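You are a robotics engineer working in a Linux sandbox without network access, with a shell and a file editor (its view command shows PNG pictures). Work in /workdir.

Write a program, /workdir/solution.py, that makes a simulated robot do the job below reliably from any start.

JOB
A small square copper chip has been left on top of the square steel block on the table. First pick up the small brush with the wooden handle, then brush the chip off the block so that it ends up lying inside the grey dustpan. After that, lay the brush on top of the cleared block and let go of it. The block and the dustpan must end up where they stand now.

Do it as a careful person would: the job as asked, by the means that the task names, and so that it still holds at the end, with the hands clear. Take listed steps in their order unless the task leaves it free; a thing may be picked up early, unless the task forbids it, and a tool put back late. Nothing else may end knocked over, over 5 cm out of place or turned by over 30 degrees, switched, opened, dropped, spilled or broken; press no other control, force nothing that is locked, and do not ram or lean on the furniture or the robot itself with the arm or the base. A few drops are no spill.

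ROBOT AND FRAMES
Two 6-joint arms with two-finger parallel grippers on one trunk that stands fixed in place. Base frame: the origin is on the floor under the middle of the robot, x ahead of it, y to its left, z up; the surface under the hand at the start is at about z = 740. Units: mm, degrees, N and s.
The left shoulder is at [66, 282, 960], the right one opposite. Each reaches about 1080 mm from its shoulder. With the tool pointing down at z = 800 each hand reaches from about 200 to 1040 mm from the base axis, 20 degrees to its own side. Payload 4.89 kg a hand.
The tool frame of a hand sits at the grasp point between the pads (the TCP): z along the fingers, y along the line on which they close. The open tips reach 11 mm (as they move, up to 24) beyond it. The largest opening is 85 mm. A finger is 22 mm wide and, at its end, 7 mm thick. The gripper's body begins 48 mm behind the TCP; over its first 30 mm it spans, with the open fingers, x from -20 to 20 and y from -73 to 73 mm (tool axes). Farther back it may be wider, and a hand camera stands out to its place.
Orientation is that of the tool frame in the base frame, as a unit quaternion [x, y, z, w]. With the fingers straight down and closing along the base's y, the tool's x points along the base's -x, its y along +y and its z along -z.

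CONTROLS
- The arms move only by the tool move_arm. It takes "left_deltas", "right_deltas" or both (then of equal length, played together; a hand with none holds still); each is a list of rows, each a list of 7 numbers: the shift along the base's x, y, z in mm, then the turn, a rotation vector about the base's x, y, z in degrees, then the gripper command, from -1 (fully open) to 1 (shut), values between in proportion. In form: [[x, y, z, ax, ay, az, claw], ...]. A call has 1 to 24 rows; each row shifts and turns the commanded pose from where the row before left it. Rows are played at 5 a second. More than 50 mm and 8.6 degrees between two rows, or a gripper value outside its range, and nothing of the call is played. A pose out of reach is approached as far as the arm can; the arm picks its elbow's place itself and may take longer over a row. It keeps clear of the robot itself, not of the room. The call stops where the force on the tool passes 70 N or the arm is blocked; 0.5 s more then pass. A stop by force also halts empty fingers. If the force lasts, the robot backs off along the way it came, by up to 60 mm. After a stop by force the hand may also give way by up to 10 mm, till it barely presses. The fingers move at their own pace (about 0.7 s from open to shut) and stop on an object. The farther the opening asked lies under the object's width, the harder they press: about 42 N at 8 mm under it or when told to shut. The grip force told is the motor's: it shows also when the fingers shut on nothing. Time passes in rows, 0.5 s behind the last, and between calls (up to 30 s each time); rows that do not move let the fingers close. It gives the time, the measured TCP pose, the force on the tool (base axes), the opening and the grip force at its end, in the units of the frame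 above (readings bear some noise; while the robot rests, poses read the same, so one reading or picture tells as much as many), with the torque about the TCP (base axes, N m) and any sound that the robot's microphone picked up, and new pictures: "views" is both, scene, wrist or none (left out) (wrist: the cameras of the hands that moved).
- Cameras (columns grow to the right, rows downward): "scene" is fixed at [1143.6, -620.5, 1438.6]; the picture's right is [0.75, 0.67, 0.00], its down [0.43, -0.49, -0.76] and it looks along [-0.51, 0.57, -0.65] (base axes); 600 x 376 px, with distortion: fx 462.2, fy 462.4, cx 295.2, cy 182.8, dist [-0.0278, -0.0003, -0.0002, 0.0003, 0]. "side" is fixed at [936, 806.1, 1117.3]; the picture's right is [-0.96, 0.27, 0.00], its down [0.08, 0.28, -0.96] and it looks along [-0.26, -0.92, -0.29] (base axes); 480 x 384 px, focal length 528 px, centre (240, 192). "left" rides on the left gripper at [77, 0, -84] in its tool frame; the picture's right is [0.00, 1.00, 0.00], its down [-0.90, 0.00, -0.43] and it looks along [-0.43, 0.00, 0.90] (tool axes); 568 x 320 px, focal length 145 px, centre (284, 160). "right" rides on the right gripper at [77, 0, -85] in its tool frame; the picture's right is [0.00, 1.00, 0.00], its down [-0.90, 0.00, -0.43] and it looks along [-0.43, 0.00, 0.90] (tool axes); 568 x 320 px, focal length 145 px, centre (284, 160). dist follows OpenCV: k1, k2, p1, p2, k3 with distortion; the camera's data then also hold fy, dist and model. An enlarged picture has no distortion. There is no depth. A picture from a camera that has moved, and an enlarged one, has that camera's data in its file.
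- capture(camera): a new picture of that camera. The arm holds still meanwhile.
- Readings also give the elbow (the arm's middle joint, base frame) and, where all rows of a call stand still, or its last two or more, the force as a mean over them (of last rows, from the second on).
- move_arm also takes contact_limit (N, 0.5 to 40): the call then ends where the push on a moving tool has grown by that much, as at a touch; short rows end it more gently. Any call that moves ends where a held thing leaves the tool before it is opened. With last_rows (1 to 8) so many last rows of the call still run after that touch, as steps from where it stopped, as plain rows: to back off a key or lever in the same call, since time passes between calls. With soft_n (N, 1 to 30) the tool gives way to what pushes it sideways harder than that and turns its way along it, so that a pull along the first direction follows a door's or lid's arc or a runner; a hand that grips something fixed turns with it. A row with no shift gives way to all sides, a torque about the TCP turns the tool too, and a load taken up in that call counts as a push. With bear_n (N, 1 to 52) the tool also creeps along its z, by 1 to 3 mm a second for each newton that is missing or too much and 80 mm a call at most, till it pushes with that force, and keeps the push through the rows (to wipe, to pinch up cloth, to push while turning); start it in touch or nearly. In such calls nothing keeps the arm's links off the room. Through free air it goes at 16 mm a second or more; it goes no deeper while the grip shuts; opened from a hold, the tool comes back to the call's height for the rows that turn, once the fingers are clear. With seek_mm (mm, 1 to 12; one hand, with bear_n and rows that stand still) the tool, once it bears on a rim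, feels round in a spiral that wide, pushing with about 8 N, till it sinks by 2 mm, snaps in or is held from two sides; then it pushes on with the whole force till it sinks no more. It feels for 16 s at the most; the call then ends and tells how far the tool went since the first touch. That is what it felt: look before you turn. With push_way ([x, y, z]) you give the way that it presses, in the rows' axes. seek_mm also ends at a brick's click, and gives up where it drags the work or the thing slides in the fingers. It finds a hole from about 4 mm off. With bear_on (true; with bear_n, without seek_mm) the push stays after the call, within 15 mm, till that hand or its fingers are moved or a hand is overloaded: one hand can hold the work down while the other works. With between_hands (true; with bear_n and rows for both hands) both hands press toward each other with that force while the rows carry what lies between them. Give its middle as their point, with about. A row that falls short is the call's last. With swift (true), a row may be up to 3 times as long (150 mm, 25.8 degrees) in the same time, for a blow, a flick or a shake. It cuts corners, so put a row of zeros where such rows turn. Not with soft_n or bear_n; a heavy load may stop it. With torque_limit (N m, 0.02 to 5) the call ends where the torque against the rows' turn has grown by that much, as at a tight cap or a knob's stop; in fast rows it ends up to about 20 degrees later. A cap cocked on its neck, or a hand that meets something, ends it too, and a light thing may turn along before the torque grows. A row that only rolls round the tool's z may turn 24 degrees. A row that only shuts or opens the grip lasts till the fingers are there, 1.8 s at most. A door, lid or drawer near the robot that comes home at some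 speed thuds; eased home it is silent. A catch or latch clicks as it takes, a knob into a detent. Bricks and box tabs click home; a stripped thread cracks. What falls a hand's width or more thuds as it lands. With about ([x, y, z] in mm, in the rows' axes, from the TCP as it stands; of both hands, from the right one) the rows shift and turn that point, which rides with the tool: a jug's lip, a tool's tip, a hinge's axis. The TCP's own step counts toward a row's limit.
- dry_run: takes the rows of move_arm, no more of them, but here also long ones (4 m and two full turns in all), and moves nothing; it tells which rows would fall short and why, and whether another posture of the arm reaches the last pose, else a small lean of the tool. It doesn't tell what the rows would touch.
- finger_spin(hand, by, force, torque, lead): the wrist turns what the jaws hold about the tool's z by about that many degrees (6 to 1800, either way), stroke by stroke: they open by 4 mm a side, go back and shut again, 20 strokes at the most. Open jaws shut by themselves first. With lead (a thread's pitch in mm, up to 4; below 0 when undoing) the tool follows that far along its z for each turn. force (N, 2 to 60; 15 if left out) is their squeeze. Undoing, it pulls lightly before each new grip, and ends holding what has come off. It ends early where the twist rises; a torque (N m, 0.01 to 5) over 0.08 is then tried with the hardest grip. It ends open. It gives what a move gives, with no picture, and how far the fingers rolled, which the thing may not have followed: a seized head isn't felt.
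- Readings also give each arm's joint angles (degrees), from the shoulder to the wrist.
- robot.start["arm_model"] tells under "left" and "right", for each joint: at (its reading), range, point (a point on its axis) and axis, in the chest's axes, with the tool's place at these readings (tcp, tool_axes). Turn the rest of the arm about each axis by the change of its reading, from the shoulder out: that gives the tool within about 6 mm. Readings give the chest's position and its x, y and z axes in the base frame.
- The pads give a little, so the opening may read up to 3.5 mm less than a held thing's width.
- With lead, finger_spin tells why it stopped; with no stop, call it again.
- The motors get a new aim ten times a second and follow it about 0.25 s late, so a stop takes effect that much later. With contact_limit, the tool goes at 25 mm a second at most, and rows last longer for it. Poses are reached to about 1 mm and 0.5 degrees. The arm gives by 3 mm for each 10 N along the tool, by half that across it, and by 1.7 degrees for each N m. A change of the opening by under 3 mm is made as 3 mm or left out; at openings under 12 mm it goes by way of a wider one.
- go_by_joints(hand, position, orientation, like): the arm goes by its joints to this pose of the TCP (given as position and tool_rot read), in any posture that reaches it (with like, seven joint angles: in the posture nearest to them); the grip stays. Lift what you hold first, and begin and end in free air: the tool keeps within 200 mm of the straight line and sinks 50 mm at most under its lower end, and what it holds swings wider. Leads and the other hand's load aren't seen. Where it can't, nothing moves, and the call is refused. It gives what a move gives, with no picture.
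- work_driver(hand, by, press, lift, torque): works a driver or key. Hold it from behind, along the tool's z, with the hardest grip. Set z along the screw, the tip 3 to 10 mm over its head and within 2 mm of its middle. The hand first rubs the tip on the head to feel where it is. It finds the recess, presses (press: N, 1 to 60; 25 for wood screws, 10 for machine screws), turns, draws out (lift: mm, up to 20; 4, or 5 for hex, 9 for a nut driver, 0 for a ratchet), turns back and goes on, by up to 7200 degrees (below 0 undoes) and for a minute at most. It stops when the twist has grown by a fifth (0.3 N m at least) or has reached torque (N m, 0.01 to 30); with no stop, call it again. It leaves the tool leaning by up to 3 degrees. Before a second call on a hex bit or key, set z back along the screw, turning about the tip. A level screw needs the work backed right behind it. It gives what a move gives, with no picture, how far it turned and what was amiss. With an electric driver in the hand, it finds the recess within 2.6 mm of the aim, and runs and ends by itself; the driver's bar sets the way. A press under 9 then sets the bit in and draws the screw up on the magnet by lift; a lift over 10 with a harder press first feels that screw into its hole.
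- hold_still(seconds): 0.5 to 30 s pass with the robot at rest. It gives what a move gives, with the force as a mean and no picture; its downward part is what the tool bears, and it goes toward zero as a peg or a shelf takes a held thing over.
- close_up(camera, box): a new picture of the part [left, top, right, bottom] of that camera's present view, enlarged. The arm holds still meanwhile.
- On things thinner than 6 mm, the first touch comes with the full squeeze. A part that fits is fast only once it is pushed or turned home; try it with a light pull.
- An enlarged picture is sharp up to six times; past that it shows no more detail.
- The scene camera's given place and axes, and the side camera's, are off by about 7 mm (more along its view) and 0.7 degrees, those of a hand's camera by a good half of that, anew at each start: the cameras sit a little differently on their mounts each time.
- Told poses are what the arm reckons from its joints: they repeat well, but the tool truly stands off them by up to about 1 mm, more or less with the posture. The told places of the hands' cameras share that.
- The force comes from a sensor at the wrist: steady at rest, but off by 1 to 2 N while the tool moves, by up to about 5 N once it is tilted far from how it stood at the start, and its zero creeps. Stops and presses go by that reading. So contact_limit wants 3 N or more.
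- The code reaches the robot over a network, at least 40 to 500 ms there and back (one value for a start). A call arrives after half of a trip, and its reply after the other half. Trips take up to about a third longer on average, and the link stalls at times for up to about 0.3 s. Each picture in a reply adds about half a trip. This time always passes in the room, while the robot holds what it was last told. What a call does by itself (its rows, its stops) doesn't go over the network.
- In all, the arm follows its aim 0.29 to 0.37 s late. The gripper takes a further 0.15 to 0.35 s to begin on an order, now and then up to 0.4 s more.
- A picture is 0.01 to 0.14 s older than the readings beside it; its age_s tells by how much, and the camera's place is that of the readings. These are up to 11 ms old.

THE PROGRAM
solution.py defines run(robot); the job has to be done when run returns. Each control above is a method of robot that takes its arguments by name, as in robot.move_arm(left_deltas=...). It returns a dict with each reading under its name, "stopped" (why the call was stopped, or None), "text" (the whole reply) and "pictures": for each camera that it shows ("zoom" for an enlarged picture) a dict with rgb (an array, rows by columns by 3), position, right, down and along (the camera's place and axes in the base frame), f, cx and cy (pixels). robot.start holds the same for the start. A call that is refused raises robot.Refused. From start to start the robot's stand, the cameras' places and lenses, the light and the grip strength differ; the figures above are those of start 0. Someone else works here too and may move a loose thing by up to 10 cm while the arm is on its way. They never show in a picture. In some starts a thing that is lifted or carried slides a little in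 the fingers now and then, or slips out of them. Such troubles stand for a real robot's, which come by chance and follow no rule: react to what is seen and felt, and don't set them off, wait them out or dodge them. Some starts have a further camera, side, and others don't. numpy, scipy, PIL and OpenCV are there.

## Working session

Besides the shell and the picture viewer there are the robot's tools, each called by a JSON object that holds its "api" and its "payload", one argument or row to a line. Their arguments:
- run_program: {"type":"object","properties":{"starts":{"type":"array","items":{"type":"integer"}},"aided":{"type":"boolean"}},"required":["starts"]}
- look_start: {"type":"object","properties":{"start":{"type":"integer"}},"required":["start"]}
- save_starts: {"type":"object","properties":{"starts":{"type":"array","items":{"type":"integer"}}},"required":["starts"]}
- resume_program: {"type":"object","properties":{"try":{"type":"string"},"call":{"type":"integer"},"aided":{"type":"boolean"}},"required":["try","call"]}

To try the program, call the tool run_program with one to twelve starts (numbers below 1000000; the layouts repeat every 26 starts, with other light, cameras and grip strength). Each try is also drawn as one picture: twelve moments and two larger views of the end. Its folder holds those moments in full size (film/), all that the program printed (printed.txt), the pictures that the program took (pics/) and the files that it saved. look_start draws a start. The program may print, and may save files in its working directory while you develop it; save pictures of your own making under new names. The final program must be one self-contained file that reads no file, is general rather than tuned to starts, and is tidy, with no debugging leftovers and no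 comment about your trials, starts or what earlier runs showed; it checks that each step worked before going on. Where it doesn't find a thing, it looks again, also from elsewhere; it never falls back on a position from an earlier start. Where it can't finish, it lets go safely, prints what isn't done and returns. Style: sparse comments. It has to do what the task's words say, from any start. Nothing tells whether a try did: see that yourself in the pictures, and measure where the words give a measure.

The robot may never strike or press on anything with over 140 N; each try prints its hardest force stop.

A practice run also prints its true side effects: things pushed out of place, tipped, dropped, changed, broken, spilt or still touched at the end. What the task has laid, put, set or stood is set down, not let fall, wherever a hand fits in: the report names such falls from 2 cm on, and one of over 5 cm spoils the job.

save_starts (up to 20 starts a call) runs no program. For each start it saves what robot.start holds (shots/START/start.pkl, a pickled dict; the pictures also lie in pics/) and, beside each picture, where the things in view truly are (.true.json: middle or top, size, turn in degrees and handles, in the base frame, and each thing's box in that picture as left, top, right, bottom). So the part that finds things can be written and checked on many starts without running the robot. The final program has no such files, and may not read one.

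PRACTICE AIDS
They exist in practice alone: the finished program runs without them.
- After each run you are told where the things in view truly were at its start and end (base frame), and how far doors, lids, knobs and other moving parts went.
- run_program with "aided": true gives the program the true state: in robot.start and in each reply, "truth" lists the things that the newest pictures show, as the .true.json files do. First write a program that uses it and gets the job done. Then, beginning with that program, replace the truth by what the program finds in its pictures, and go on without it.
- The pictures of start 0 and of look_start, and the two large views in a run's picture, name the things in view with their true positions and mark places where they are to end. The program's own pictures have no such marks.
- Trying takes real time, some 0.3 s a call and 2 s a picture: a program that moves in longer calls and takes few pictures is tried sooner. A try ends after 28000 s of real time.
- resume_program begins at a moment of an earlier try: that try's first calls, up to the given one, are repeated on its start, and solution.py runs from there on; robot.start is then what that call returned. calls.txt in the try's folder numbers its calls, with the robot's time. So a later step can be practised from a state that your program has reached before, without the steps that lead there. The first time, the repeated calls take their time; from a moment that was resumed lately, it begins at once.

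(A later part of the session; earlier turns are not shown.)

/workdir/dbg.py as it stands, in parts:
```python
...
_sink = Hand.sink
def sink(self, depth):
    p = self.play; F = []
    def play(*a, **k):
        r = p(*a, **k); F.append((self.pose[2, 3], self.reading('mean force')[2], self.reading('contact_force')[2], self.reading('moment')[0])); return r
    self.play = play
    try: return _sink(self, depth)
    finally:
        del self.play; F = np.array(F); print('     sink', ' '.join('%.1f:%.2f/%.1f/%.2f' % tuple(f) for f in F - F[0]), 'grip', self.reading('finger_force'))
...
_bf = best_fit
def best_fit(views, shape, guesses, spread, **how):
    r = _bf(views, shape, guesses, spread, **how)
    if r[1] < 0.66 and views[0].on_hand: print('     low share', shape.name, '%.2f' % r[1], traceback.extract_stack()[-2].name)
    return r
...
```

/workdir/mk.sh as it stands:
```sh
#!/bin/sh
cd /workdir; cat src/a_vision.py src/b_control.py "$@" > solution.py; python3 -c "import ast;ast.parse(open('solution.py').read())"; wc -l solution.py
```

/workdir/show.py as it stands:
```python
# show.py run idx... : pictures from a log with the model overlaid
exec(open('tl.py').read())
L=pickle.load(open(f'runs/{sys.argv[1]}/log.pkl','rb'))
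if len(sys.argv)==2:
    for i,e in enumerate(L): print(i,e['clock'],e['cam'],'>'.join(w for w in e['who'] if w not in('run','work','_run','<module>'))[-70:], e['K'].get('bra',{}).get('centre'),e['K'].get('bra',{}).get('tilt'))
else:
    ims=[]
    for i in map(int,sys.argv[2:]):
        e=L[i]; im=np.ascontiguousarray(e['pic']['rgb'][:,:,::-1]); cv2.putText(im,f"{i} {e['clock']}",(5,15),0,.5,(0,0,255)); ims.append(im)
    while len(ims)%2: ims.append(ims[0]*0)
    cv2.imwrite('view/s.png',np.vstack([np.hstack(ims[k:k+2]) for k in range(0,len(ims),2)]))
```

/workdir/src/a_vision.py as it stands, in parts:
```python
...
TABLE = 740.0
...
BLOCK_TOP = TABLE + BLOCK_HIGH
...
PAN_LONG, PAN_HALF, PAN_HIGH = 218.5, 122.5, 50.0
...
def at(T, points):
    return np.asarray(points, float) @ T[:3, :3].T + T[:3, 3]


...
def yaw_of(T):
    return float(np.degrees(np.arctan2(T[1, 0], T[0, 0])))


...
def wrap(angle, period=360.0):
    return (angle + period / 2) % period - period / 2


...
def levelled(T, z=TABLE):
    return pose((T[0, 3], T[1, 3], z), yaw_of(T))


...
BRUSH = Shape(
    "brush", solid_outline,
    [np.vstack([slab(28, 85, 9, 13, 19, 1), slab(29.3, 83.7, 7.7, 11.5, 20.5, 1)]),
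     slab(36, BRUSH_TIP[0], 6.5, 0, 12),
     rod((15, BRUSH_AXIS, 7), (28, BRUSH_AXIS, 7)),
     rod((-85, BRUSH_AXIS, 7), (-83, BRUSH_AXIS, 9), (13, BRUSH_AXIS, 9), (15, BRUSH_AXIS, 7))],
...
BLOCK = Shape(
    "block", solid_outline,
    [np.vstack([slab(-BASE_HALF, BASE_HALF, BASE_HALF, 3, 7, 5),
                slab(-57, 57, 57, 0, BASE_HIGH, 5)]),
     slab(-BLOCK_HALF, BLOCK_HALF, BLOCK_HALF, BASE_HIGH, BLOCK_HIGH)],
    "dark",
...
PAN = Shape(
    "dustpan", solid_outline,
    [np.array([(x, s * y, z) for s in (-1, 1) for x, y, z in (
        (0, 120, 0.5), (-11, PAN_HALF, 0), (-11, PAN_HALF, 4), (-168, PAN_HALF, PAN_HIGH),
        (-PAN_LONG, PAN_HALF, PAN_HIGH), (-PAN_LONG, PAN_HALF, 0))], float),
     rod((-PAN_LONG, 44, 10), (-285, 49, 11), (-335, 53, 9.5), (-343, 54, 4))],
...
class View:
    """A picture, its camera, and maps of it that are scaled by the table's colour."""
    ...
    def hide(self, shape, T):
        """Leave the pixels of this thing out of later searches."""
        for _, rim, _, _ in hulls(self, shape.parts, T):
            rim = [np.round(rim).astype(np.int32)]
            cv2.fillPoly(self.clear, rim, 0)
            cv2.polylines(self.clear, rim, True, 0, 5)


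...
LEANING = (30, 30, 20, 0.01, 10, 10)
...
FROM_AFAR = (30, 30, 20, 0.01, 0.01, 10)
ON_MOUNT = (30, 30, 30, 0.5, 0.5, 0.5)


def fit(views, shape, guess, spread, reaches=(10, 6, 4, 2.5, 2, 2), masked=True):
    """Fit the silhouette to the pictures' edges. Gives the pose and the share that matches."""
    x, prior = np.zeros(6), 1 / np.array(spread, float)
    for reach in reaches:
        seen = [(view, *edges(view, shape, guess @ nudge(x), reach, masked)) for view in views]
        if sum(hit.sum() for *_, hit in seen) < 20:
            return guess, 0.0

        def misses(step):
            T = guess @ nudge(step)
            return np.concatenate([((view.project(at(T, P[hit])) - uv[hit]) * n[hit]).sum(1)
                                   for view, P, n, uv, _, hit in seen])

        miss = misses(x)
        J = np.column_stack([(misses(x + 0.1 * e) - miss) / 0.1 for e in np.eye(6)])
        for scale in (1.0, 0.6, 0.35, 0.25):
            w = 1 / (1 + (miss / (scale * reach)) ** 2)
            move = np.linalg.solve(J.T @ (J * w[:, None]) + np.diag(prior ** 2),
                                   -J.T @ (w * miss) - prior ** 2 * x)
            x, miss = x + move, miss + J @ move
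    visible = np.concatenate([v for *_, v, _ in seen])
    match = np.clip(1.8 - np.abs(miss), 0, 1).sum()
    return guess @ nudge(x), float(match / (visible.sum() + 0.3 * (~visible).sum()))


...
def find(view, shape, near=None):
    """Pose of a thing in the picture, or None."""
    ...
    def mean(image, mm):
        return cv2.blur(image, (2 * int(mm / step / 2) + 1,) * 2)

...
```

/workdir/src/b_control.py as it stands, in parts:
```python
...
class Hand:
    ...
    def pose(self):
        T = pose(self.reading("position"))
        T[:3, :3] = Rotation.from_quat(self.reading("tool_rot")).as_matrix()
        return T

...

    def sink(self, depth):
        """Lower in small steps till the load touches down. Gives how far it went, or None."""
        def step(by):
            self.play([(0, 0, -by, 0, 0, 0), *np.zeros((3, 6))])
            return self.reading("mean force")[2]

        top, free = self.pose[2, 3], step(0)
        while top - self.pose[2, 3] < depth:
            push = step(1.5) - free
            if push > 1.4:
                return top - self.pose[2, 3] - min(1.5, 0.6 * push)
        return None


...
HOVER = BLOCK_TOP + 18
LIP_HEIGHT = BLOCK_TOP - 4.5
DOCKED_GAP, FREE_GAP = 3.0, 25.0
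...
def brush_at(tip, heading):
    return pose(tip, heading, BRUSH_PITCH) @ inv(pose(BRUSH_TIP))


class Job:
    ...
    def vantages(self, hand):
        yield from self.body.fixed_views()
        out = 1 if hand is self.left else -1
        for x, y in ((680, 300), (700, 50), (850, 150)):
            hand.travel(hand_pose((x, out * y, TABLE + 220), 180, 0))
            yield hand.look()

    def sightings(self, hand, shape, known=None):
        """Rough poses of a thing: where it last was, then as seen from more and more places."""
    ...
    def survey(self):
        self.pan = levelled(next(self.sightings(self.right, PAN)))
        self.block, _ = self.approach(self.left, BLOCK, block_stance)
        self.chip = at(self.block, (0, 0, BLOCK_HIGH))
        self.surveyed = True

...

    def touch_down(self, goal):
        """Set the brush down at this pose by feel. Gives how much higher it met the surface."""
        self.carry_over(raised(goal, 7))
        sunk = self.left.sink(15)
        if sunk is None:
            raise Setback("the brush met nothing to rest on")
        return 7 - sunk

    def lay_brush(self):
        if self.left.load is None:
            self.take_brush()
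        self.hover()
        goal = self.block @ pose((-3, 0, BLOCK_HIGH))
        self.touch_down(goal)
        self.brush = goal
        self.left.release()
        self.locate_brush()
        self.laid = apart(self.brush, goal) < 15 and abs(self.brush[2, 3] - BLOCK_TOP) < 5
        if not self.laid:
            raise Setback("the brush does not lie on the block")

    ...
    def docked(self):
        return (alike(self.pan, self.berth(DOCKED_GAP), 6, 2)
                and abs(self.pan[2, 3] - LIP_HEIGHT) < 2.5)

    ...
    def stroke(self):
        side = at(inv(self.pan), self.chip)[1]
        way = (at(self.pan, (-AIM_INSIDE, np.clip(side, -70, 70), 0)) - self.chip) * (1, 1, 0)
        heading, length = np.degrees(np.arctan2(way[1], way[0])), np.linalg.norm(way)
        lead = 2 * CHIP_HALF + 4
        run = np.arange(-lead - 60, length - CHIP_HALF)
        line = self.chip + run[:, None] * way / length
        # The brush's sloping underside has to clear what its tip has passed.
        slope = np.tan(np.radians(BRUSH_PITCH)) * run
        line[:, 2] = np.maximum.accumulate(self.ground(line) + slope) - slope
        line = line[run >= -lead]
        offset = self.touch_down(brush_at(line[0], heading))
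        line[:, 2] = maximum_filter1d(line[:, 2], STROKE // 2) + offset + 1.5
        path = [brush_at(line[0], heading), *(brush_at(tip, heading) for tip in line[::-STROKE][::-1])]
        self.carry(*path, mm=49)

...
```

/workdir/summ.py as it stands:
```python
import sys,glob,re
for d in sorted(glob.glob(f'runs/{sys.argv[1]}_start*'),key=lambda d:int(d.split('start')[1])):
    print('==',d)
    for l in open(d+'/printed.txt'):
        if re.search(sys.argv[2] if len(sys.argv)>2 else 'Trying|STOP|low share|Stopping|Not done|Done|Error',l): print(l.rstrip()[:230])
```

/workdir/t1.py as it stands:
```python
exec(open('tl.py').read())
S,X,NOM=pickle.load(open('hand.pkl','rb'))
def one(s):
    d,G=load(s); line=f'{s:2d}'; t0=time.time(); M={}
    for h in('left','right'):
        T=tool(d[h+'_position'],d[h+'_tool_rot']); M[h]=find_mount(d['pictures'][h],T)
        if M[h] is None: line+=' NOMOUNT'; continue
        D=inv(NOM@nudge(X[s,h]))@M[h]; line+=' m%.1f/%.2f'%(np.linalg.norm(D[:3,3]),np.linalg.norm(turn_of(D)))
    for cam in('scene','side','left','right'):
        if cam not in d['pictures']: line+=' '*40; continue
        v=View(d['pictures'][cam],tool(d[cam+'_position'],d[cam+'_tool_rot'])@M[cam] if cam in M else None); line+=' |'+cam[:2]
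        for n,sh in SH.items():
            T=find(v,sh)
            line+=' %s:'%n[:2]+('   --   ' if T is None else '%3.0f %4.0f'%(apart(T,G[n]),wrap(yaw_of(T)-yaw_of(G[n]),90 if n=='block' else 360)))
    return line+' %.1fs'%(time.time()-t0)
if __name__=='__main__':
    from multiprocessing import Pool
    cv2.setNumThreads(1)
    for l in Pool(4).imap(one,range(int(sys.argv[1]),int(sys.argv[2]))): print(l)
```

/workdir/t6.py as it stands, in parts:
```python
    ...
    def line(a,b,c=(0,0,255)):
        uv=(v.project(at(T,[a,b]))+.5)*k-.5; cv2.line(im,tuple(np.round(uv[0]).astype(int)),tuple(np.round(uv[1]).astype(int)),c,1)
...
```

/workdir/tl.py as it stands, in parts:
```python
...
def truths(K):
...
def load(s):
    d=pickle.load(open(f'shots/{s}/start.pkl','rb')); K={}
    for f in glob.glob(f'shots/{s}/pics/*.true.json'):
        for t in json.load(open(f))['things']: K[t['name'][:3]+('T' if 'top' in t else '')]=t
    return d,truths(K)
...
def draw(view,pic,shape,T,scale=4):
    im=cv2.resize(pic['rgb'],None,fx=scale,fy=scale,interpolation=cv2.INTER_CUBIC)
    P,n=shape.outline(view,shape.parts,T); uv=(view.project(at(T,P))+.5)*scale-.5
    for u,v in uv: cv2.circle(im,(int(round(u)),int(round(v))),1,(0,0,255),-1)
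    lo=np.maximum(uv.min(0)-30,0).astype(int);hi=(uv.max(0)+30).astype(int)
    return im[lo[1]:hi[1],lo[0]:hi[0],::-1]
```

View /workdir/view/s.png

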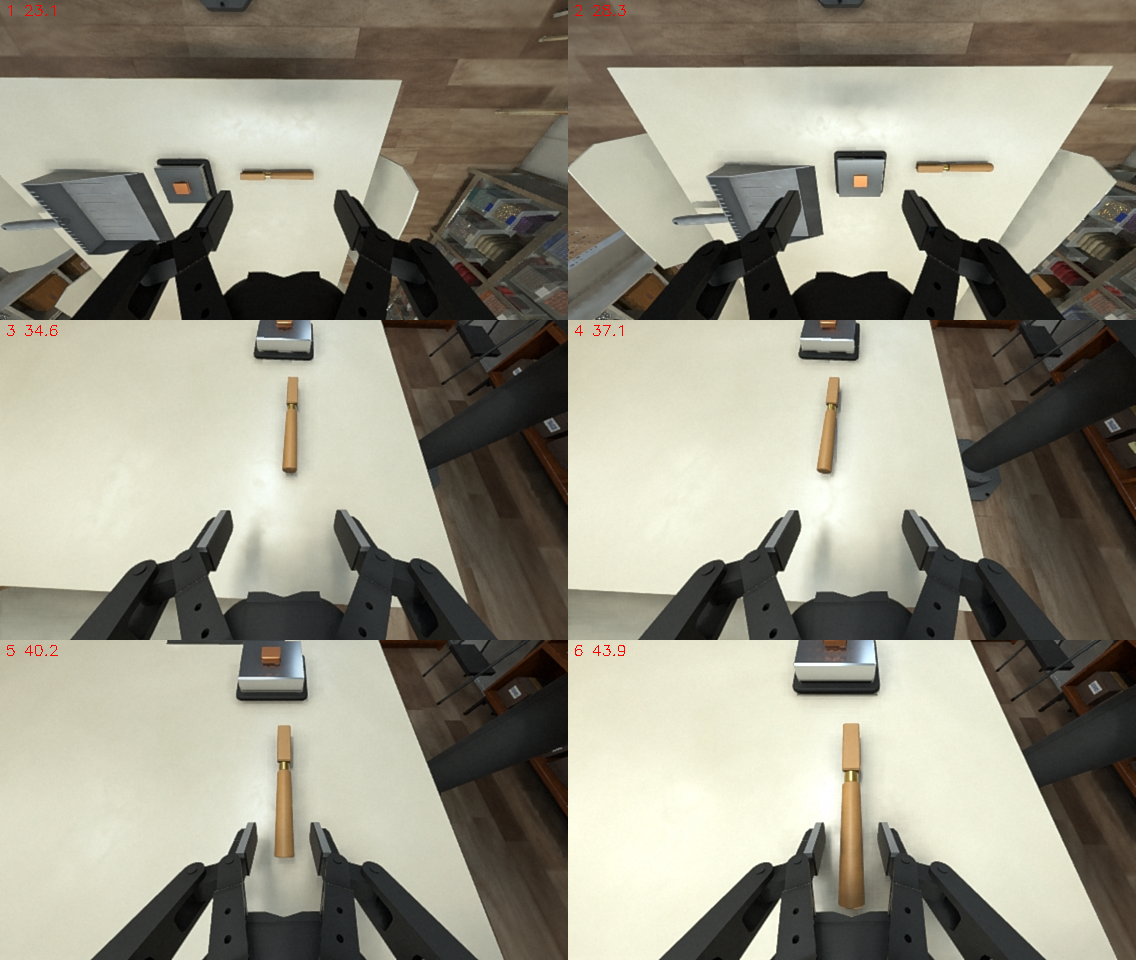

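```bash
cd /workdir && cat > t13.py <<'EOF'
exec(open('tl.py').read())
def tipped(pan, lip):
    return pose((*pan[:2, 3], lip), yaw_of(pan), -np.degrees(np.arcsin((lip - TABLE) / PAN_LONG)))
R={0:[],1:[]}; Bk=[]
for d in sorted(glob.glob('runs/016_*')):
    L=pickle.load(open(d+'/log.pkl','rb'))
    for i,e in enumerate(L):
        h=e['cam']
        if h=='right' and 'see_pan' in e['who'] and e['load']['right'] is not None:
            ex=e['tool'][h]@e['load'][h]
            for k in (0,1):
                v=View(e['pic'],e['tool'][h]@e['mount'][h])
                if k: v.hide(BLOCK,e['block'])
                T,sh=best_fit([v],PAN,[ex,*(tipped(ex,ex[2,3]+b) for b in(-12,-6,6))],LEANING)
                t=e['K']['dusT']['top']
                R[k].append([*(at(tipped(T,max(T[2,3],740)),(-133.5,0,5))-t),at(T,(-PAN_LONG,0,0))[2]-740,sh])
            if R[0][-1][-1]<.62 or R[1][-1][-1]<.62: print(d,i,np.array(R[0][-1]),np.array(R[1][-1]))
        if h=='left' and 'check_hold' in e['who']:
            v=View(e['pic'],e['tool'][h]@e['mount'][h]); v.hide(BRUSH,e['brush']); 
            if e['load']['right'] is not None: v.hide(PAN,e['pan'])
            G=truths(e['K'])['block']
            for off in (0,60):
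                T=find(v,BLOCK,e['block']@pose((off*.5,off,0)))
                Bk.append([off,e['load']['right'] is not None,*([np.nan]*3 if T is None else [*(T[:2,3]-G[:2,3]),wrap(yaw_of(T)-yaw_of(G),90)])])
for k in R: a=np.array(R[k]); print(k,len(a),a.mean(0),a.std(0),a.min(0),a.max(0))
a=np.array(Bk)
for off in(0,60):
  for dk in(0,1):
    b=a[(a[:,0]==off)&(a[:,1]==dk)][:,2:]; print(off,dk,len(b),np.isnan(b[:,0]).sum(),np.nanmean(b,0),np.nanmin(b,0),np.nanmax(b,0))
EOF
python3 t13.py
```

```text
runs/016_start5 18 [-3.33 -3.31  1.46 -2.13  0.55] [-3.37 -3.35  1.46 -2.1   0.55]
runs/016_start5 36 [-1.06 -7.31  1.47 -2.86  0.59] [-0.98 -7.35  1.45 -2.76  0.6 ]
0 143 [-0.44  1.13  0.11 -0.59  0.78] [0.63 0.96 0.34 0.71 0.06] [-3.33 -7.31 -1.   -2.86  0.55] [1.08 2.52 1.47 0.96 0.87]
1 143 [-0.37  1.07  0.08 -0.47  0.79] [0.63 0.96 0.34 0.67 0.05] [-3.37 -7.35 -1.   -2.76  0.55] [1.08 2.51 1.46 1.   0.87]
0 0 24 0 [-0.01  0.66  0.08] [-0.79 -1.32 -0.21] [0.66 4.12 0.39]
0 1 27 0 [-0.14  0.41 -0.05] [-0.92 -0.76 -0.34] [0.84 2.58 0.39]
60 0 24 16 [ 0.03 -2.34 -0.  ] [ -0.45 -25.86  -0.11] [0.49 4.12 0.14]
60 1 27 27 [nan nan nan] [nan nan nan] [nan nan nan]/workdir/t13.py:29: RuntimeWarning: Mean of empty slice
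  b=a[(a[:,0]==off)&(a[:,1]==dk)][:,2:]; print(off,dk,len(b),np.isnan(b[:,0]).sum(),np.nanmean(b,0),np.nanmin(b,0),np.nanmax(b,0))
/workdir/t13.py:29: RuntimeWarning: All-NaN slice encountered
  b=a[(a[:,0]==off)&(a[:,1]==dk)][:,2:]; print(off,dk,len(b),np.isnan(b[:,0]).sum(),np.nanmean(b,0),np.nanmin(b,0),np.nanmax(b,0))
```

```bash
cd /workdir && cat > t14.py <<'EOF'
exec(open('tl.py').read())
def tipped(pan, lip):
    return pose((*pan[:2, 3], lip), yaw_of(pan), -np.degrees(np.arcsin((lip - TABLE) / PAN_LONG)))
L=pickle.load(open('runs/016_start5/log.pkl','rb')); ims=[]
for i in (18,36):
    e=L[i]; h='right'; ex=e['tool'][h]@e['load'][h]; v=View(e['pic'],e['tool'][h]@e['mount'][h])
    for g in [ex,*(tipped(ex,ex[2,3]+b) for b in(-12,-6,6))]:
        T,sh=fit([v],PAN,g,LEANING); print(i,at(T,(-133.5,0,5))-e['K']['dusT']['top'],T[2,3],sh, fit([v],PAN,g,LEANING,reaches=(4,2.5,2,2))[1])
    T,sh=best_fit([v],PAN,[ex],LEANING)
    ims.append(cv2.resize(draw(v,e['pic'],PAN,T,3),(640,640)))
cv2.imwrite('view/s.png',np.hstack(ims))
EOF
python3 t14.py
```

```text
18 [-3.35 -3.19  0.15] 766.9848387134952 0.5453065756014367 0.6728692343372631
18 [-3.46 -3.25  0.19] 767.079278787946 0.5422017422777661 0.6755583632991742
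18 [-3.51 -3.23  0.18] 767.0279858380354 0.5408472510984119 0.6744772624284046
18 [-3.61 -3.26  0.21] 767.1326160119609 0.5424401502690519 0.6733134819255965
36 [-1.19 -7.04 -0.39] 766.9636295424635 0.5905550937060423 0.7298991107552414
36 [-1.21 -7.03 -0.4 ] 766.960452617615 0.5915930794152269 0.730228677615075
36 [-1.06 -7.14 -0.29] 767.0130148065052 0.5936896749278109 0.7304241337577099
36 [-1.2  -7.04 -0.39] 766.9710855781173 0.5895220904809405 0.7303119511871463
```

View /workdir/view/s.png

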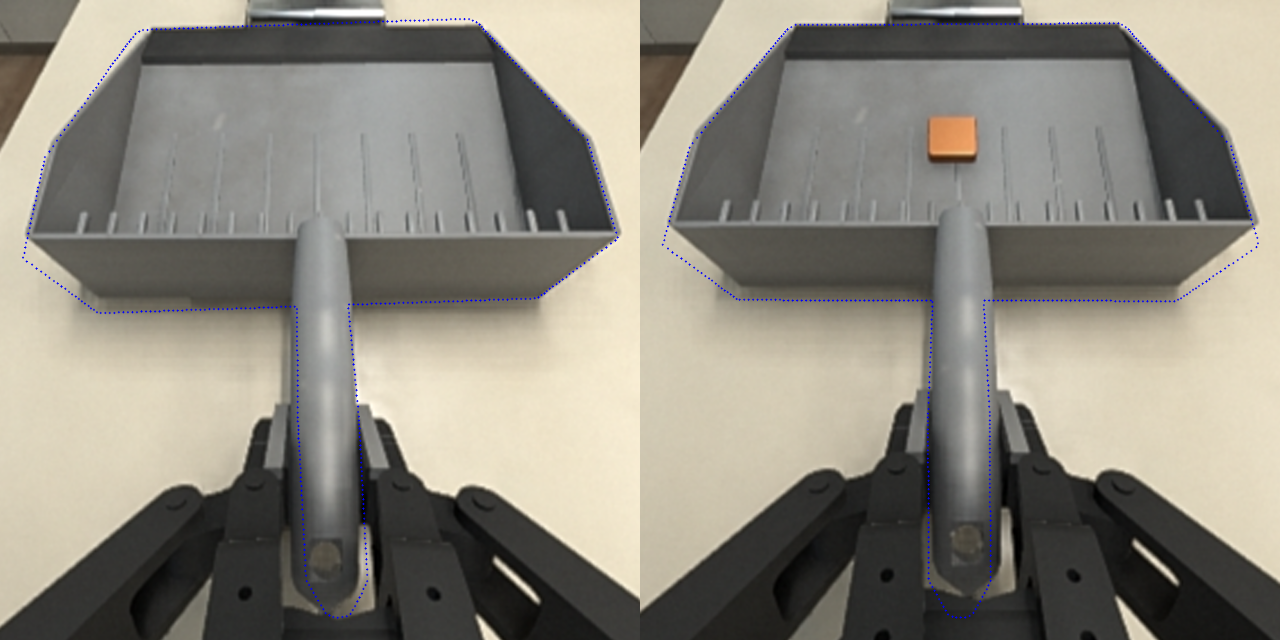

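```bash
cd /workdir && python3 - <<'EOF'
s=open('src/a_vision.py').read()
s=s.replace('''def fit(views, shape, guess, spread, reaches=(10, 6, 4, 2.5, 2, 2), masked=True):''','''NARROW = (4, 2.5, 2, 2)
WIDE = (10, 6, *NARROW)


def fit(views, shape, guess, spread, reaches=WIDE, masked=True):''').replace('''ON_MOUNT = (30, 30, 30, 0.5, 0.5, 0.5)


NARROW''','''ON_MOUNT = (30, 30, 30, 0.5, 0.5, 0.5)
# How far edges are looked for, round by round (pixels).
NARROW''')
s=s.replace('''def best_fit(views, shape, guesses, spread, **how):
    return max((fit(views, shape, guess, spread, **how) for guess in guesses),
               key=lambda result: result[1])''','''def best_fit(views, shape, guesses, spread, masked=True):
    return max((fit(views, shape, guess, spread, reaches, masked)
                for guess in guesses for reaches in (NARROW, WIDE)), key=lambda result: result[1])''')
open('src/a_vision.py','w').write(s)

s=open('src/b_control.py').read()
s=s.replace("for x, y in ((680, 300), (700, 50), (850, 150)):","for x, y in ((860, 280), (860, 30), (1000, 150)):")
s=s.replace('''        self.pan = levelled(next(self.sightings(self.right, PAN)))
''','''        self.brush = next(self.sightings(self.left, BRUSH))
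        self.pan = levelled(next(self.sightings(self.right, PAN)))
''')
s=s.replace("def sink(self, depth):","def sink(self, depth, force):").replace("if push > 1.4:","if push > force:")
s=s.replace("def touch_down(self, goal):","def touch_down(self, goal, force):").replace("self.left.sink(15)","self.left.sink(15, force)")
s=s.replace("self.touch_down(goal)","self.touch_down(goal, 4.5)").replace("self.touch_down(brush_at(line[0], heading))","self.touch_down(brush_at(line[0], heading), 1.3)")
s=s.replace("+ offset + 1.5","+ offset + 1").replace("LIP_HEIGHT = BLOCK_TOP - 4.5","LIP_HEIGHT = BLOCK_TOP - 4").replace("LIP_HEIGHT) < 2.5)","LIP_HEIGHT) < 2)")
open('src/b_control.py','w').write(s)

s=open('dbg.py').read()
s=s.replace("K = {}\n","K = {}\n_print = print\n_F = []\ndef print(*a):\n    if not _F: _F.append(open('dbg.txt','w'))\n    _print(*a, file=_F[0], flush=True)\n    if not str(a[0]).startswith(' '): _print(*a)\n")
s=s.replace("def sink(self, depth):","def sink(self, depth, force):").replace("_sink(self, depth)","_sink(self, depth, force)")
open('dbg.py','w').write(s)
EOF
sed -i "s#/printed.txt#/dbg.txt#" summ.py; python3 t13.py 2>/dev/null; time python3 t1.py 0 12 | tail -12; ./mk.sh dbg.py
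```

```text
0 143 [-0.3   1.13  0.09 -0.38  0.79] [0.56 0.52 0.3  0.6  0.06] [-1.72  0.03 -1.   -1.92  0.64] [1.08 2.35 0.86 1.41 0.87]
1 143 [-0.25  1.1   0.06 -0.3   0.8 ] [0.56 0.51 0.3  0.57 0.05] [-1.75  0.03 -1.   -1.91  0.65] [1.08 2.36 0.85 1.41 0.87]
0 0 24 0 [-0.01  0.66  0.08] [-0.8  -1.32 -0.22] [0.66 4.12 0.38]
0 1 27 0 [-0.14  0.42 -0.05] [-0.92 -0.76 -0.34] [0.83 2.58 0.39]
60 0 24 16 [ 0.03 -2.34 -0.  ] [ -0.45 -25.86  -0.11] [0.49 4.12 0.14]
60 1 27 27 [nan nan nan] [nan nan nan] [nan nan nan]
 0 m0.2/0.11 m0.1/0.06 |sc br:  8    0 bl: 21   -0 pa: 19   -1 |si br:  6    1 bl:   --    pa: 17    0 |le br:   --    bl:  2    0 pa:  6    0 |ri br: 43    2 bl:  5    0 pa:   --    16.0s
 1 m0.2/0.16 m0.1/0.06 |sc br: 35   -0 bl: 25   -1 pa: 23   -0 |si br: 42    0 bl: 16    0 pa: 15    0 |le br:   --    bl:  4    1 pa:  6    1 |ri br: 46    3 bl:  3    0 pa:   --    15.7s
 2 m0.1/0.08 m0.1/0.07 |sc br: 16   -1 bl: 15   -1 pa: 14   -1 |si br:  5    0 bl:   --    pa: 22    0 |le br:   --    bl:  5    1 pa: 10    0 |ri br: 48    4 bl:  3   -0 pa:   --    15.8s
 3 m0.2/0.10 m0.1/0.04 |sc br:  9    0 bl: 10   -0 pa:  8   -0 |si br: 21   -0 bl: 13   -0 pa: 15   -0 |le br:  3    0 bl:  1    0 pa:  5    0 |ri br: 41    4 bl:   --    pa:   --    16.0s
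 4 m0.3/0.21 m0.1/0.04 |sc br:  5   -0 bl:  8   -0 pa: 14   -0 |si br:  2    1 bl:  7    0 pa: 10    0 |le br:   --    bl:  5   -0 pa: 10    0 |ri br: 52    1 bl:  2   -1 pa:  9    0 15.9s
 5 m0.1/0.03 m0.4/0.31 |sc br:  5    1 bl: 11    1 pa: 29    1 |si br:  8   -0 bl: 13   -0 pa: 10    0 |le br:  8   -0 bl:  4   -0 pa:  9    0 |ri br: 42    2 bl:   --    pa:   --    13.7s
 6 m0.1/0.09 m0.2/0.15 |sc br: 16   -0 bl: 11   -0 pa:  8   -1 |si br: 21    1 bl:   --    pa: 26    0 |le br:   --    bl:  2    1 pa:  7    1 |ri br: 36    3 bl:  2   -0 pa:   --    13.5s
 7 m0.1/0.08 m0.3/0.28 |sc br: 10    0 bl: 10   -0 pa:  9   -0 |si br: 10   -1 bl: 22   -0 pa: 24   -1 |le br:   --    bl:  2    0 pa:  7    1 |ri br: 55    2 bl:  1   -1 pa:   --    15.6s
 8 m0.2/0.18 m0.0/0.04 |sc br: 16   -0 bl: 20   -0 pa: 26   -0 |si br: 17   -0 bl:539    0 pa: 14   -0 |le br:   --    bl:  1    0 pa: 17    2 |ri br: 39    2 bl:  2    0 pa:   --    19.0s
 9 m0.2/0.11 m0.2/0.12 |sc br:  3   -0 bl:  6    0 pa:  9   -0 |si br:  5    0 bl:  5   -0 pa:  7   -0 |le br:   --    bl:  4    0 pa:  8    1 |ri br: 54    1 bl:   --    pa:   --    18.2s
10 m0.3/0.20 m0.3/0.17 |sc br: 16    0 bl:  5    0 pa:  2    0 |si br:  8   -0 bl:125    0 pa: 24    0 |le br:   --    bl:  5   -0 pa: 11    0 |ri br: 52    3 bl:  5   -0 pa:   --    15.6s
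11 m0.1/0.10 m0.1/0.05 |sc br: 15    1 bl: 18    0 pa: 21    1 |si br:  8    0 bl:   --    pa:  8    0 |le br:  2   -2 bl:  2   -0 pa:  4    1 |ri br:  9    1 bl:  4    0 pa:   --    16.4s
1075 solution.py
real	0m49.009s
user	1m35.302s
sys	0m0.986s
```

{"api": "run_program", "payload": {
  "starts": [13,14,15,16,17,18,19,20,21,22,23,24],
  "aided": true
}}

```text
start 13: the program ran to its end; ended at 125 s after 99 calls; force stops 0; side effects: none; picture: runs/017_start13/film.png
truly, at the start (base frame, mm): brass brush middle [780.0, 235.0, 750.0], turned -180.0 degrees; copper offcut middle [800.0, 20.0, 773.0], turned 90.0 degrees; dustpan top [900.0, -220.0, 745.0], turned 90.0 degrees; steel bench block middle [800.0, 20.0, 755.0], turned 90.0 degrees; dustpan middle [900.0, -258.0, 772.0], turned 90.0 degrees
truly, at the end (base frame, mm): brass brush middle [801.0, 22.0, 780.0], turned -180.0 degrees; copper offcut middle [900.0, -207.0, 747.0], turned 90.0 degrees; dustpan top [899.0, -220.0, 745.0], turned 90.0 degrees; steel bench block middle [800.0, 20.0, 755.0], turned 90.0 degrees; dustpan middle [900.0, -258.0, 772.0], turned 90.0 degrees
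Done.

start 14: the program ran to its end; ended at 130 s after 105 calls; force stops 0; side effects: none; picture: runs/017_start14/film.png
truly, at the start (base frame, mm): brass brush middle [780.0, 285.0, 750.0], turned -180.0 degrees; copper offcut middle [800.0, 70.0, 773.0], turned 90.0 degrees; dustpan top [900.0, -170.0, 745.0], turned 90.0 degrees; steel bench block middle [800.0, 70.0, 755.0], turned 90.0 degrees
truly, at the end (base frame, mm): brass brush middle [801.0, 74.0, 780.0], turned 179.0 degrees; copper offcut middle [898.0, -156.0, 747.0], turned 90.0 degrees; dustpan top [900.0, -171.0, 745.0], turned 90.0 degrees; steel bench block middle [800.0, 70.0, 755.0], turned 90.0 degrees; dustpan middle [900.0, -209.0, 772.0], turned 90.0 degrees
Done.

start 15: the program ran to its end; ended at 125 s after 98 calls; force stops 0; side effects: none; picture: runs/017_start15/film.png
truly, at the start (base frame, mm): brass brush middle [780.0, 235.0, 750.0], turned -180.0 degrees; copper offcut middle [800.0, 20.0, 773.0], turned 90.0 degrees; dustpan top [900.0, -220.0, 745.0], turned 90.0 degrees; steel bench block middle [800.0, 20.0, 755.0], turned 90.0 degrees; dustpan middle [900.0, -258.0, 772.0], turned 90.0 degrees
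truly, at the end (base frame, mm): brass brush middle [800.0, 22.0, 780.0], turned -180.0 degrees; copper offcut middle [896.0, -205.0, 747.0], turned 90.0 degrees; dustpan top [899.0, -219.0, 745.0], turned 90.0 degrees; steel bench block middle [800.0, 20.0, 755.0], turned 90.0 degrees; dustpan middle [899.0, -257.0, 772.0], turned 90.0 degrees
Done.

start 16: the program ran to its end; ended at 149 s after 100 calls; force stops 0; side effects: none; picture: runs/017_start16/film.png
truly, at the start (base frame, mm): brass brush middle [780.0, 235.0, 750.0], turned -180.0 degrees; copper offcut middle [800.0, 20.0, 773.0], turned 90.0 degrees; dustpan top [900.0, -220.0, 745.0], turned 90.0 degrees; steel bench block middle [800.0, 20.0, 755.0], turned 90.0 degrees; dustpan middle [900.0, -258.0, 772.0], turned 90.0 degrees
truly, at the end (base frame, mm): brass brush middle [800.0, 23.0, 780.0], turned -180.0 degrees; copper offcut middle [902.0, -208.0, 747.0], turned 90.0 degrees; dustpan top [901.0, -220.0, 745.0], turned 90.0 degrees; steel bench block middle [800.0, 20.0, 755.0], turned 90.0 degrees; dustpan middle [901.0, -258.0, 772.0], turned 90.0 degrees
Done.

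start 17: the program ran to its end; ended at 125 s after 103 calls; force stops 0; side effects: none; picture: runs/017_start17/film.png
truly, at the start (base frame, mm): brass brush middle [780.0, 235.0, 750.0], turned -180.0 degrees; copper offcut middle [800.0, 20.0, 773.0], turned 90.0 degrees; dustpan top [900.0, -220.0, 745.0], turned 90.0 degrees; steel bench block middle [800.0, 20.0, 755.0], turned 90.0 degrees
truly, at the end (base frame, mm): brass brush middle [799.0, 22.0, 780.0], turned -180.0 degrees; copper offcut middle [895.0, -205.0, 747.0], turned 91.0 degrees; dustpan top [901.0, -220.0, 745.0], turned 90.0 degrees; steel bench block middle [800.0, 20.0, 755.0], turned 90.0 degrees; dustpan middle [901.0, -258.0, 772.0], turned 90.0 degrees
Done.

start 18: the program ran to its end; ended at 640 s after 506 calls; force stops 0; side effects: none; picture: runs/017_start18/film.png
truly, at the start (base frame, mm): brass brush middle [780.0, 235.0, 750.0], turned -180.0 degrees; copper offcut middle [800.0, 20.0, 773.0], turned 90.0 degrees; dustpan top [900.0, -220.0, 745.0], turned 90.0 degrees; steel bench block middle [800.0, 20.0, 755.0], turned 90.0 degrees; dustpan middle [900.0, -258.0, 772.0], turned 90.0 degrees
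truly, at the end (base frame, mm): brass brush middle [781.0, 234.0, 750.0], turned 0.0 degrees; copper offcut middle [800.0, 20.0, 773.0], turned 90.0 degrees; dustpan top [900.0, -220.0, 745.0], turned 90.0 degrees; steel bench block middle [800.0, 20.0, 755.0], turned 90.0 degrees; dustpan middle [900.0, -258.0, 772.0], turned 90.0 degrees
Trying again: the left hand lost its hold.
Trying again: the left hand lost its hold.
Trying again: the brush met nothing to rest on.
Trying again: the brush met nothing to rest on.
Trying again: the brush met nothing to rest on.
Trying again: the brush met nothing to rest on.
Trying again: the brush met nothing to rest on.
Trying again: the brush met nothing to rest on.
Trying again: the brush met nothing to rest on.
Trying again: the brush met nothing to rest on.
Trying again: the brush met nothing to rest on.
Trying again: the brush met nothing to rest on.
Trying again: the brush met nothing to rest on.
Trying again: the brush met nothing to rest on.
Trying again: the brush met nothing to rest on.
Trying again: the brush met nothing to rest on.
Trying again: the brush met nothing to rest on.
Trying again: the brush met nothing to rest on.
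Trying again: the brush met nothing to rest on.
Trying again: the brush met nothing to rest on.
Trying again: the brush met nothing to rest on.
Trying again: the brush met nothing to rest on.
Stopping: too many steps went wrong.
Not done: the chip is not in the dustpan; the dustpan may be out of place; the brush is not on the block.

start 19: the program ran to its end; ended at 127 s after 107 calls; force stops 0; side effects: none; picture: runs/017_start19/film.png
truly, at the start (base frame, mm): brass brush middle [780.0, 235.0, 750.0], turned -180.0 degrees; copper offcut middle [800.0, 20.0, 773.0], turned 90.0 degrees; dustpan top [900.0, -220.0, 745.0], turned 90.0 degrees; steel bench block middle [800.0, 20.0, 755.0], turned 90.0 degrees
truly, at the end (base frame, mm): brass brush middle [800.0, 20.0, 780.0], turned 179.0 degrees; copper offcut middle [899.0, -206.0, 747.0], turned 90.0 degrees; dustpan top [901.0, -220.0, 745.0], turned 90.0 degrees; steel bench block middle [800.0, 20.0, 755.0], turned 90.0 degrees; dustpan middle [901.0, -258.0, 772.0], turned 90.0 degrees
Done.

start 20: the program ran to its end; ended at 123 s after 98 calls; force stops 0; side effects: none; picture: runs/017_start20/film.png
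truly, at the start (base frame, mm): brass brush middle [780.0, 235.0, 750.0], turned -180.0 degrees; copper offcut middle [800.0, 20.0, 773.0], turned 90.0 degrees; dustpan top [900.0, -220.0, 745.0], turned 90.0 degrees; steel bench block middle [800.0, 20.0, 755.0], turned 90.0 degrees; dustpan middle [900.0, -258.0, 772.0], turned 90.0 degrees
truly, at the end (base frame, mm): brass brush middle [801.0, 24.0, 780.0], turned 180.0 degrees; copper offcut middle [893.0, -206.0, 747.0], turned 90.0 degrees; dustpan top [899.0, -220.0, 745.0], turned 91.0 degrees; steel bench block middle [800.0, 20.0, 755.0], turned 90.0 degrees; dustpan middle [900.0, -258.0, 772.0], turned 91.0 degrees
Done.

start 21: the program ran to its end; ended at 139 s after 101 calls; force stops 0; side effects: none; picture: runs/017_start21/film.png
truly, at the start (base frame, mm): brass brush middle [780.0, 235.0, 750.0], turned -180.0 degrees; copper offcut middle [800.0, 20.0, 773.0], turned 90.0 degrees; dustpan top [900.0, -220.0, 745.0], turned 90.0 degrees; steel bench block middle [800.0, 20.0, 755.0], turned 90.0 degrees; dustpan middle [900.0, -258.0, 772.0], turned 90.0 degrees
truly, at the end (base frame, mm): brass brush middle [800.0, 22.0, 780.0], turned 180.0 degrees; copper offcut middle [898.0, -207.0, 747.0], turned 90.0 degrees; dustpan top [902.0, -220.0, 745.0], turned 90.0 degrees; steel bench block middle [800.0, 20.0, 755.0], turned 90.0 degrees; dustpan middle [902.0, -258.0, 772.0], turned 90.0 degrees
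Done.

start 22: the program ran to its end; ended at 180 s after 141 calls; force stops 0; side effects: none; picture: runs/017_start22/film.png
truly, at the start (base frame, mm): brass brush middle [780.0, 235.0, 750.0], turned -180.0 degrees; copper offcut middle [800.0, 20.0, 773.0], turned 90.0 degrees; dustpan top [900.0, -220.0, 745.0], turned 90.0 degrees; steel bench block middle [800.0, 20.0, 755.0], turned 90.0 degrees
truly, at the end (base frame, mm): brass brush middle [800.0, 22.0, 780.0], turned 180.0 degrees; copper offcut middle [899.0, -208.0, 747.0], turned 90.0 degrees; dustpan top [900.0, -220.0, 745.0], turned 90.0 degrees; steel bench block middle [800.0, 20.0, 755.0], turned 90.0 degrees; dustpan middle [900.0, -258.0, 772.0], turned 90.0 degrees
Trying again: the brush is not where it was.
Trying again: the left hand lost its hold.
Trying again: the brush met nothing to rest on.
Done.

start 23: the program ran to its end; ended at 123 s after 102 calls; force stops 0; side effects: none; picture: runs/017_start23/film.png
truly, at the start (base frame, mm): brass brush middle [780.0, 235.0, 750.0], turned -180.0 degrees; copper offcut middle [800.0, 20.0, 773.0], turned 90.0 degrees; dustpan top [900.0, -220.0, 745.0], turned 90.0 degrees; steel bench block middle [800.0, 20.0, 755.0], turned 90.0 degrees; dustpan middle [900.0, -258.0, 772.0], turned 90.0 degrees
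truly, at the end (base frame, mm): brass brush middle [799.0, 22.0, 780.0], turned -180.0 degrees; copper offcut middle [899.0, -205.0, 747.0], turned 92.0 degrees; dustpan top [901.0, -220.0, 745.0], turned 90.0 degrees; steel bench block middle [800.0, 20.0, 755.0], turned 90.0 degrees; dustpan middle [901.0, -258.0, 772.0], turned 90.0 degrees
Done.

start 24: the program ran to its end; ended at 128 s after 102 calls; force stops 0; side effects: none; picture: runs/017_start24/film.png
truly, at the start (base frame, mm): brass brush middle [780.0, 235.0, 750.0], turned -180.0 degrees; copper offcut middle [800.0, 20.0, 773.0], turned 90.0 degrees; dustpan top [900.0, -220.0, 745.0], turned 90.0 degrees; steel bench block middle [800.0, 20.0, 755.0], turned 90.0 degrees
truly, at the end (base frame, mm): brass brush middle [801.0, 21.0, 780.0], turned 179.0 degrees; copper offcut middle [897.0, -208.0, 747.0], turned 90.0 degrees; dustpan top [901.0, -220.0, 745.0], turned 90.0 degrees; steel bench block middle [800.0, 20.0, 755.0], turned 90.0 degrees; dustpan middle [901.0, -258.0, 772.0], turned 90.0 degrees
Done.
```

```bash
cd /workdir && grep -v move_pan runs/017_start18/dbg.txt | head -30 | cut -c1-330 | sed 's/| block.*//' ; python3 show.py 017_start18 | head -30; echo; grep -v move_pan runs/017_start22/dbg.txt | sed -n '/lost/,$p'| head -16 | cut -c1-330 | sed 's/| block.*//'
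```

```text
     7.8 survey        brush [ 4.8 15.3 -7.9] p-0/0 
    14.4 locate_brush  brush [0.7 2.6 0.3] p-0/0 
    23.8 take_brush    brush [-0.3  2.6 -0.7] p-0/0 
   STOP 25.9 stopped in row 5 (left hand): the held thing left the tool; the commanded pose is now the measured one
Trying again: the left hand lost its hold.
    36.8 locate_brush  brush [-0.2  4.3  1.3] p0/90 
    45.1 take_brush    brush [-0.2  3.3  1.3] p0/90 
   STOP 46.8 stopped in row 5 (left hand): the held thing left the tool; the commanded pose is now the measured one
Trying again: the left hand lost its hold.
    62.1 locate_brush  brush [0.4 2.8 0.3] p-0/180 
    70.4 take_brush    brush [-0.6  2.8 -0.7] p-0/180 
    73.7 check_hold    brush [-0.3  4.5 -5. ] p23/165 
    73.7 see_chip     True brush [-0.3  4.5 -5. ] p23/165 
    86.8 take_pan      brush [-0.3  4.5 -5. ] p23/165 
   107.8 check_hold    brush [-0.2  4.1 -5.3] p15/173 
   109.2 see_chip     True brush [-0.2  4.1 -5.3] p15/173 
     sink 0.0:0.00/0.0/0.00 -1.1:0.03/0.0/0.01 -3.2:-0.01/-0.3/-0.01 -4.3:-0.10/-0.5/-0.06 -5.4:-0.03/-0.4/-0.07 -7.5:-0.15/-0.5/-0.10 -8.5:-0.15/-0.6/-0.08 -10.7:-0.14/-0.2/-0.07 -11.9:-0.06/-0.3/-0.05 -13.1:0.03/-0.2/-0.02 -15.0:-0.27/-0.5/-0.04 -16.1:-0.30/-0.4/0.02 grip 27.4
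   129.2 touch_down RAISED the brush met nothing to rest on
   129.2 stroke RAISED the brush met nothing to rest on
Trying again: the brush met nothing to rest on.
   131.8 check_hold    brush [-0.5  4.4 -5.8] p14/174 
   133.1 see_chip     True brush [-0.5  4.4 -5.8] p14/174 
     sink 0.0:0.00/0.0/0.00 -1.2:-0.20/-0.3/-0.08 -2.2:-0.22/-0.3/-0.07 -4.5:-0.46/-0.4/-0.12 -5.8:-0.40/-0.6/-0.13 -6.8:-0.19/0.0/-0.08 -9.1:-0.24/-0.4/-0.13 -10.2:-0.35/-0.3/-0.06 -12.4:-0.31/0.0/-0.03 -13.3:-0.31/-0.2/-0.11 -14.3:-0.31/-0.1/-0.11 -16.6:-0.02/0.0/-0.05 grip 27.7
   153.1 touch_down RAISED the brush met nothing to rest on
   153.1 stroke RAISED the brush met nothing to rest on
Trying again: the brush met nothing to rest on.
   155.7 check_hold    brush [ 0.1  4.3 -4.7] p15/173 
   157.1 see_chip     True brush [ 0.1  4.3 -4.7] p15/173 
     sink 0.0:0.00/0.0/0.00 -1.1:-0.08/-0.3/0.00 -2.2:-0.05/-0.2/-0.04 -4.3:-0.04/-0.1/-0.03 -5.5:-0.18/-0.1/-0.03 -7.7:0.17/0.3/0.00 -8.8:0.37/0.4/0.03 -9.9:0.28/0.3/-0.05 -11.8:0.18/0.1/-0.01 -13.0:0.36/0.4/0.04 -15.3:0.27/0.1/0.02 grip 28.2
   175.6 touch_down RAISED the brush met nothing to rest on
0 7.8 left survey>approach [780.0, 235.0, 750.0] 0
1 12.0 left sweep>take_brush>locate_brush>approach [780.0, 235.0, 750.0] 0
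2 14.4 left sweep>take_brush>locate_brush [780.0, 235.0, 750.0] 0
3 17.4 left sweep>take_brush [780.0, 235.0, 750.0] 0
4 21.1 left sweep>take_brush [780.0, 235.0, 750.0] 0
5 23.8 left sweep>take_brush [781.0, 235.0, 751.0] 0
6 31.4 left sweep>take_brush>locate_brush>approach [762.0, 235.0, 749.0] 90
7 34.3 left sweep>take_brush>locate_brush>approach [762.0, 235.0, 749.0] 90
8 36.8 left sweep>take_brush>locate_brush [762.0, 235.0, 749.0] 90
9 39.8 left sweep>take_brush [762.0, 235.0, 749.0] 90
10 43.2 left sweep>take_brush [762.0, 235.0, 749.0] 90
11 53.7 left sweep>take_brush>locate_brush>approach [736.0, 237.0, 750.0] 180
12 56.7 left sweep>take_brush>locate_brush>approach [736.0, 237.0, 750.0] 180
13 59.7 left sweep>take_brush>locate_brush>approach [736.0, 237.0, 750.0] 180
14 62.1 left sweep>take_brush>locate_brush [736.0, 237.0, 750.0] 180
15 65.1 left sweep>take_brush [736.0, 237.0, 750.0] 180
16 68.6 left sweep>take_brush [736.0, 237.0, 750.0] 180
17 73.7 left sweep>hover>check_hold [800.0, 178.0, 818.0] 165
18 79.4 right sweep>hold_pan>take_pan>approach [800.0, 178.0, 818.0] 165
19 85.1 right sweep>hold_pan>take_pan>see_pan [800.0, 178.0, 818.0] 165
20 87.9 right sweep>hold_pan>see_pan [800.0, 178.0, 818.0] 165
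21 92.3 right sweep>dock_pan>slide_pan>move_pan>see_pan [800.0, 178.0, 818.0] 165
22 95.2 right sweep>dock_pan>move_pan>see_pan [800.0, 178.0, 818.0] 165
23 97.6 right sweep>dock_pan>move_pan>see_pan [800.0, 178.0, 818.0] 165
24 99.9 right sweep>dock_pan>move_pan>see_pan [800.0, 178.0, 818.0] 165
25 102.1 right sweep>dock_pan>move_pan>see_pan [800.0, 178.0, 818.0] 165
26 105.3 right sweep>dock_pan>move_pan>see_pan [800.0, 178.0, 818.0] 165
27 107.8 left sweep>hover>check_hold [801.0, 178.0, 824.0] 173
28 109.2 right sweep>hold_pan>see_pan [801.0, 178.0, 824.0] 173
29 131.8 left sweep>hover>check_hold [801.0, 177.0, 824.0] 174

Trying again: the left hand lost its hold.
    48.2 locate_brush  brush [0.7 2.7 0.3] p-0/0 
    56.6 take_brush    brush [ 0.7  2.7 -0.7] p-0/0 
    59.8 check_hold    brush [0.3 3.6 0.3] p15/15 
    59.8 see_chip     True brush [0.3 3.6 0.3] p15/15 
    73.0 take_pan      brush [0.3 3.6 0.3] p15/15 
    89.2 check_hold    brush [0.4 2.8 0.9] p15/15 
    90.5 see_chip     True brush [0.4 2.8 0.9] p15/15 
     sink 0.0:0.00/0.0/0.00 -1.3:0.47/0.4/-0.06 -3.1:0.26/-0.3/0.02 -3.8:0.43/0.4/-0.03 -6.0:0.36/0.0/-0.07 -6.9:-0.11/-0.5/-0.02 -8.7:0.28/-0.4/-0.12 -10.3:0.27/0.0/-0.15 -11.8:0.32/-0.1/-0.12 -13.5:0.46/0.2/-0.08 -14.0:0.35/-0.2/-0.07 -15.8:0.29/0.0/-0.11 grip 35.7
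   110.6 touch_down RAISED the brush met nothing to rest on
   110.6 stroke RAISED the brush met nothing to rest on
Trying again: the brush met nothing to rest on.
   113.0 check_hold    brush [0.6 2.9 0.6] p12/11 
   114.3 see_chip     True brush [0.6 2.9 0.6] p12/11 
     sink 0.0:0.00/0.0/0.00 -1.7:-0.12/-0.2/-0.03 -3.1:-0.29/-0.2/-0.06 -5.2:-0.45/-0.4/-0.03 -6.2:-0.47/-0.3/0.05 -7.2:-0.42/0.0/0.04 -8.6:2.04/2.1/-0.21 grip 36.2
   126.8 touch_down   -0.4 brush [0.6 2.5 8.7] p15/14 
```

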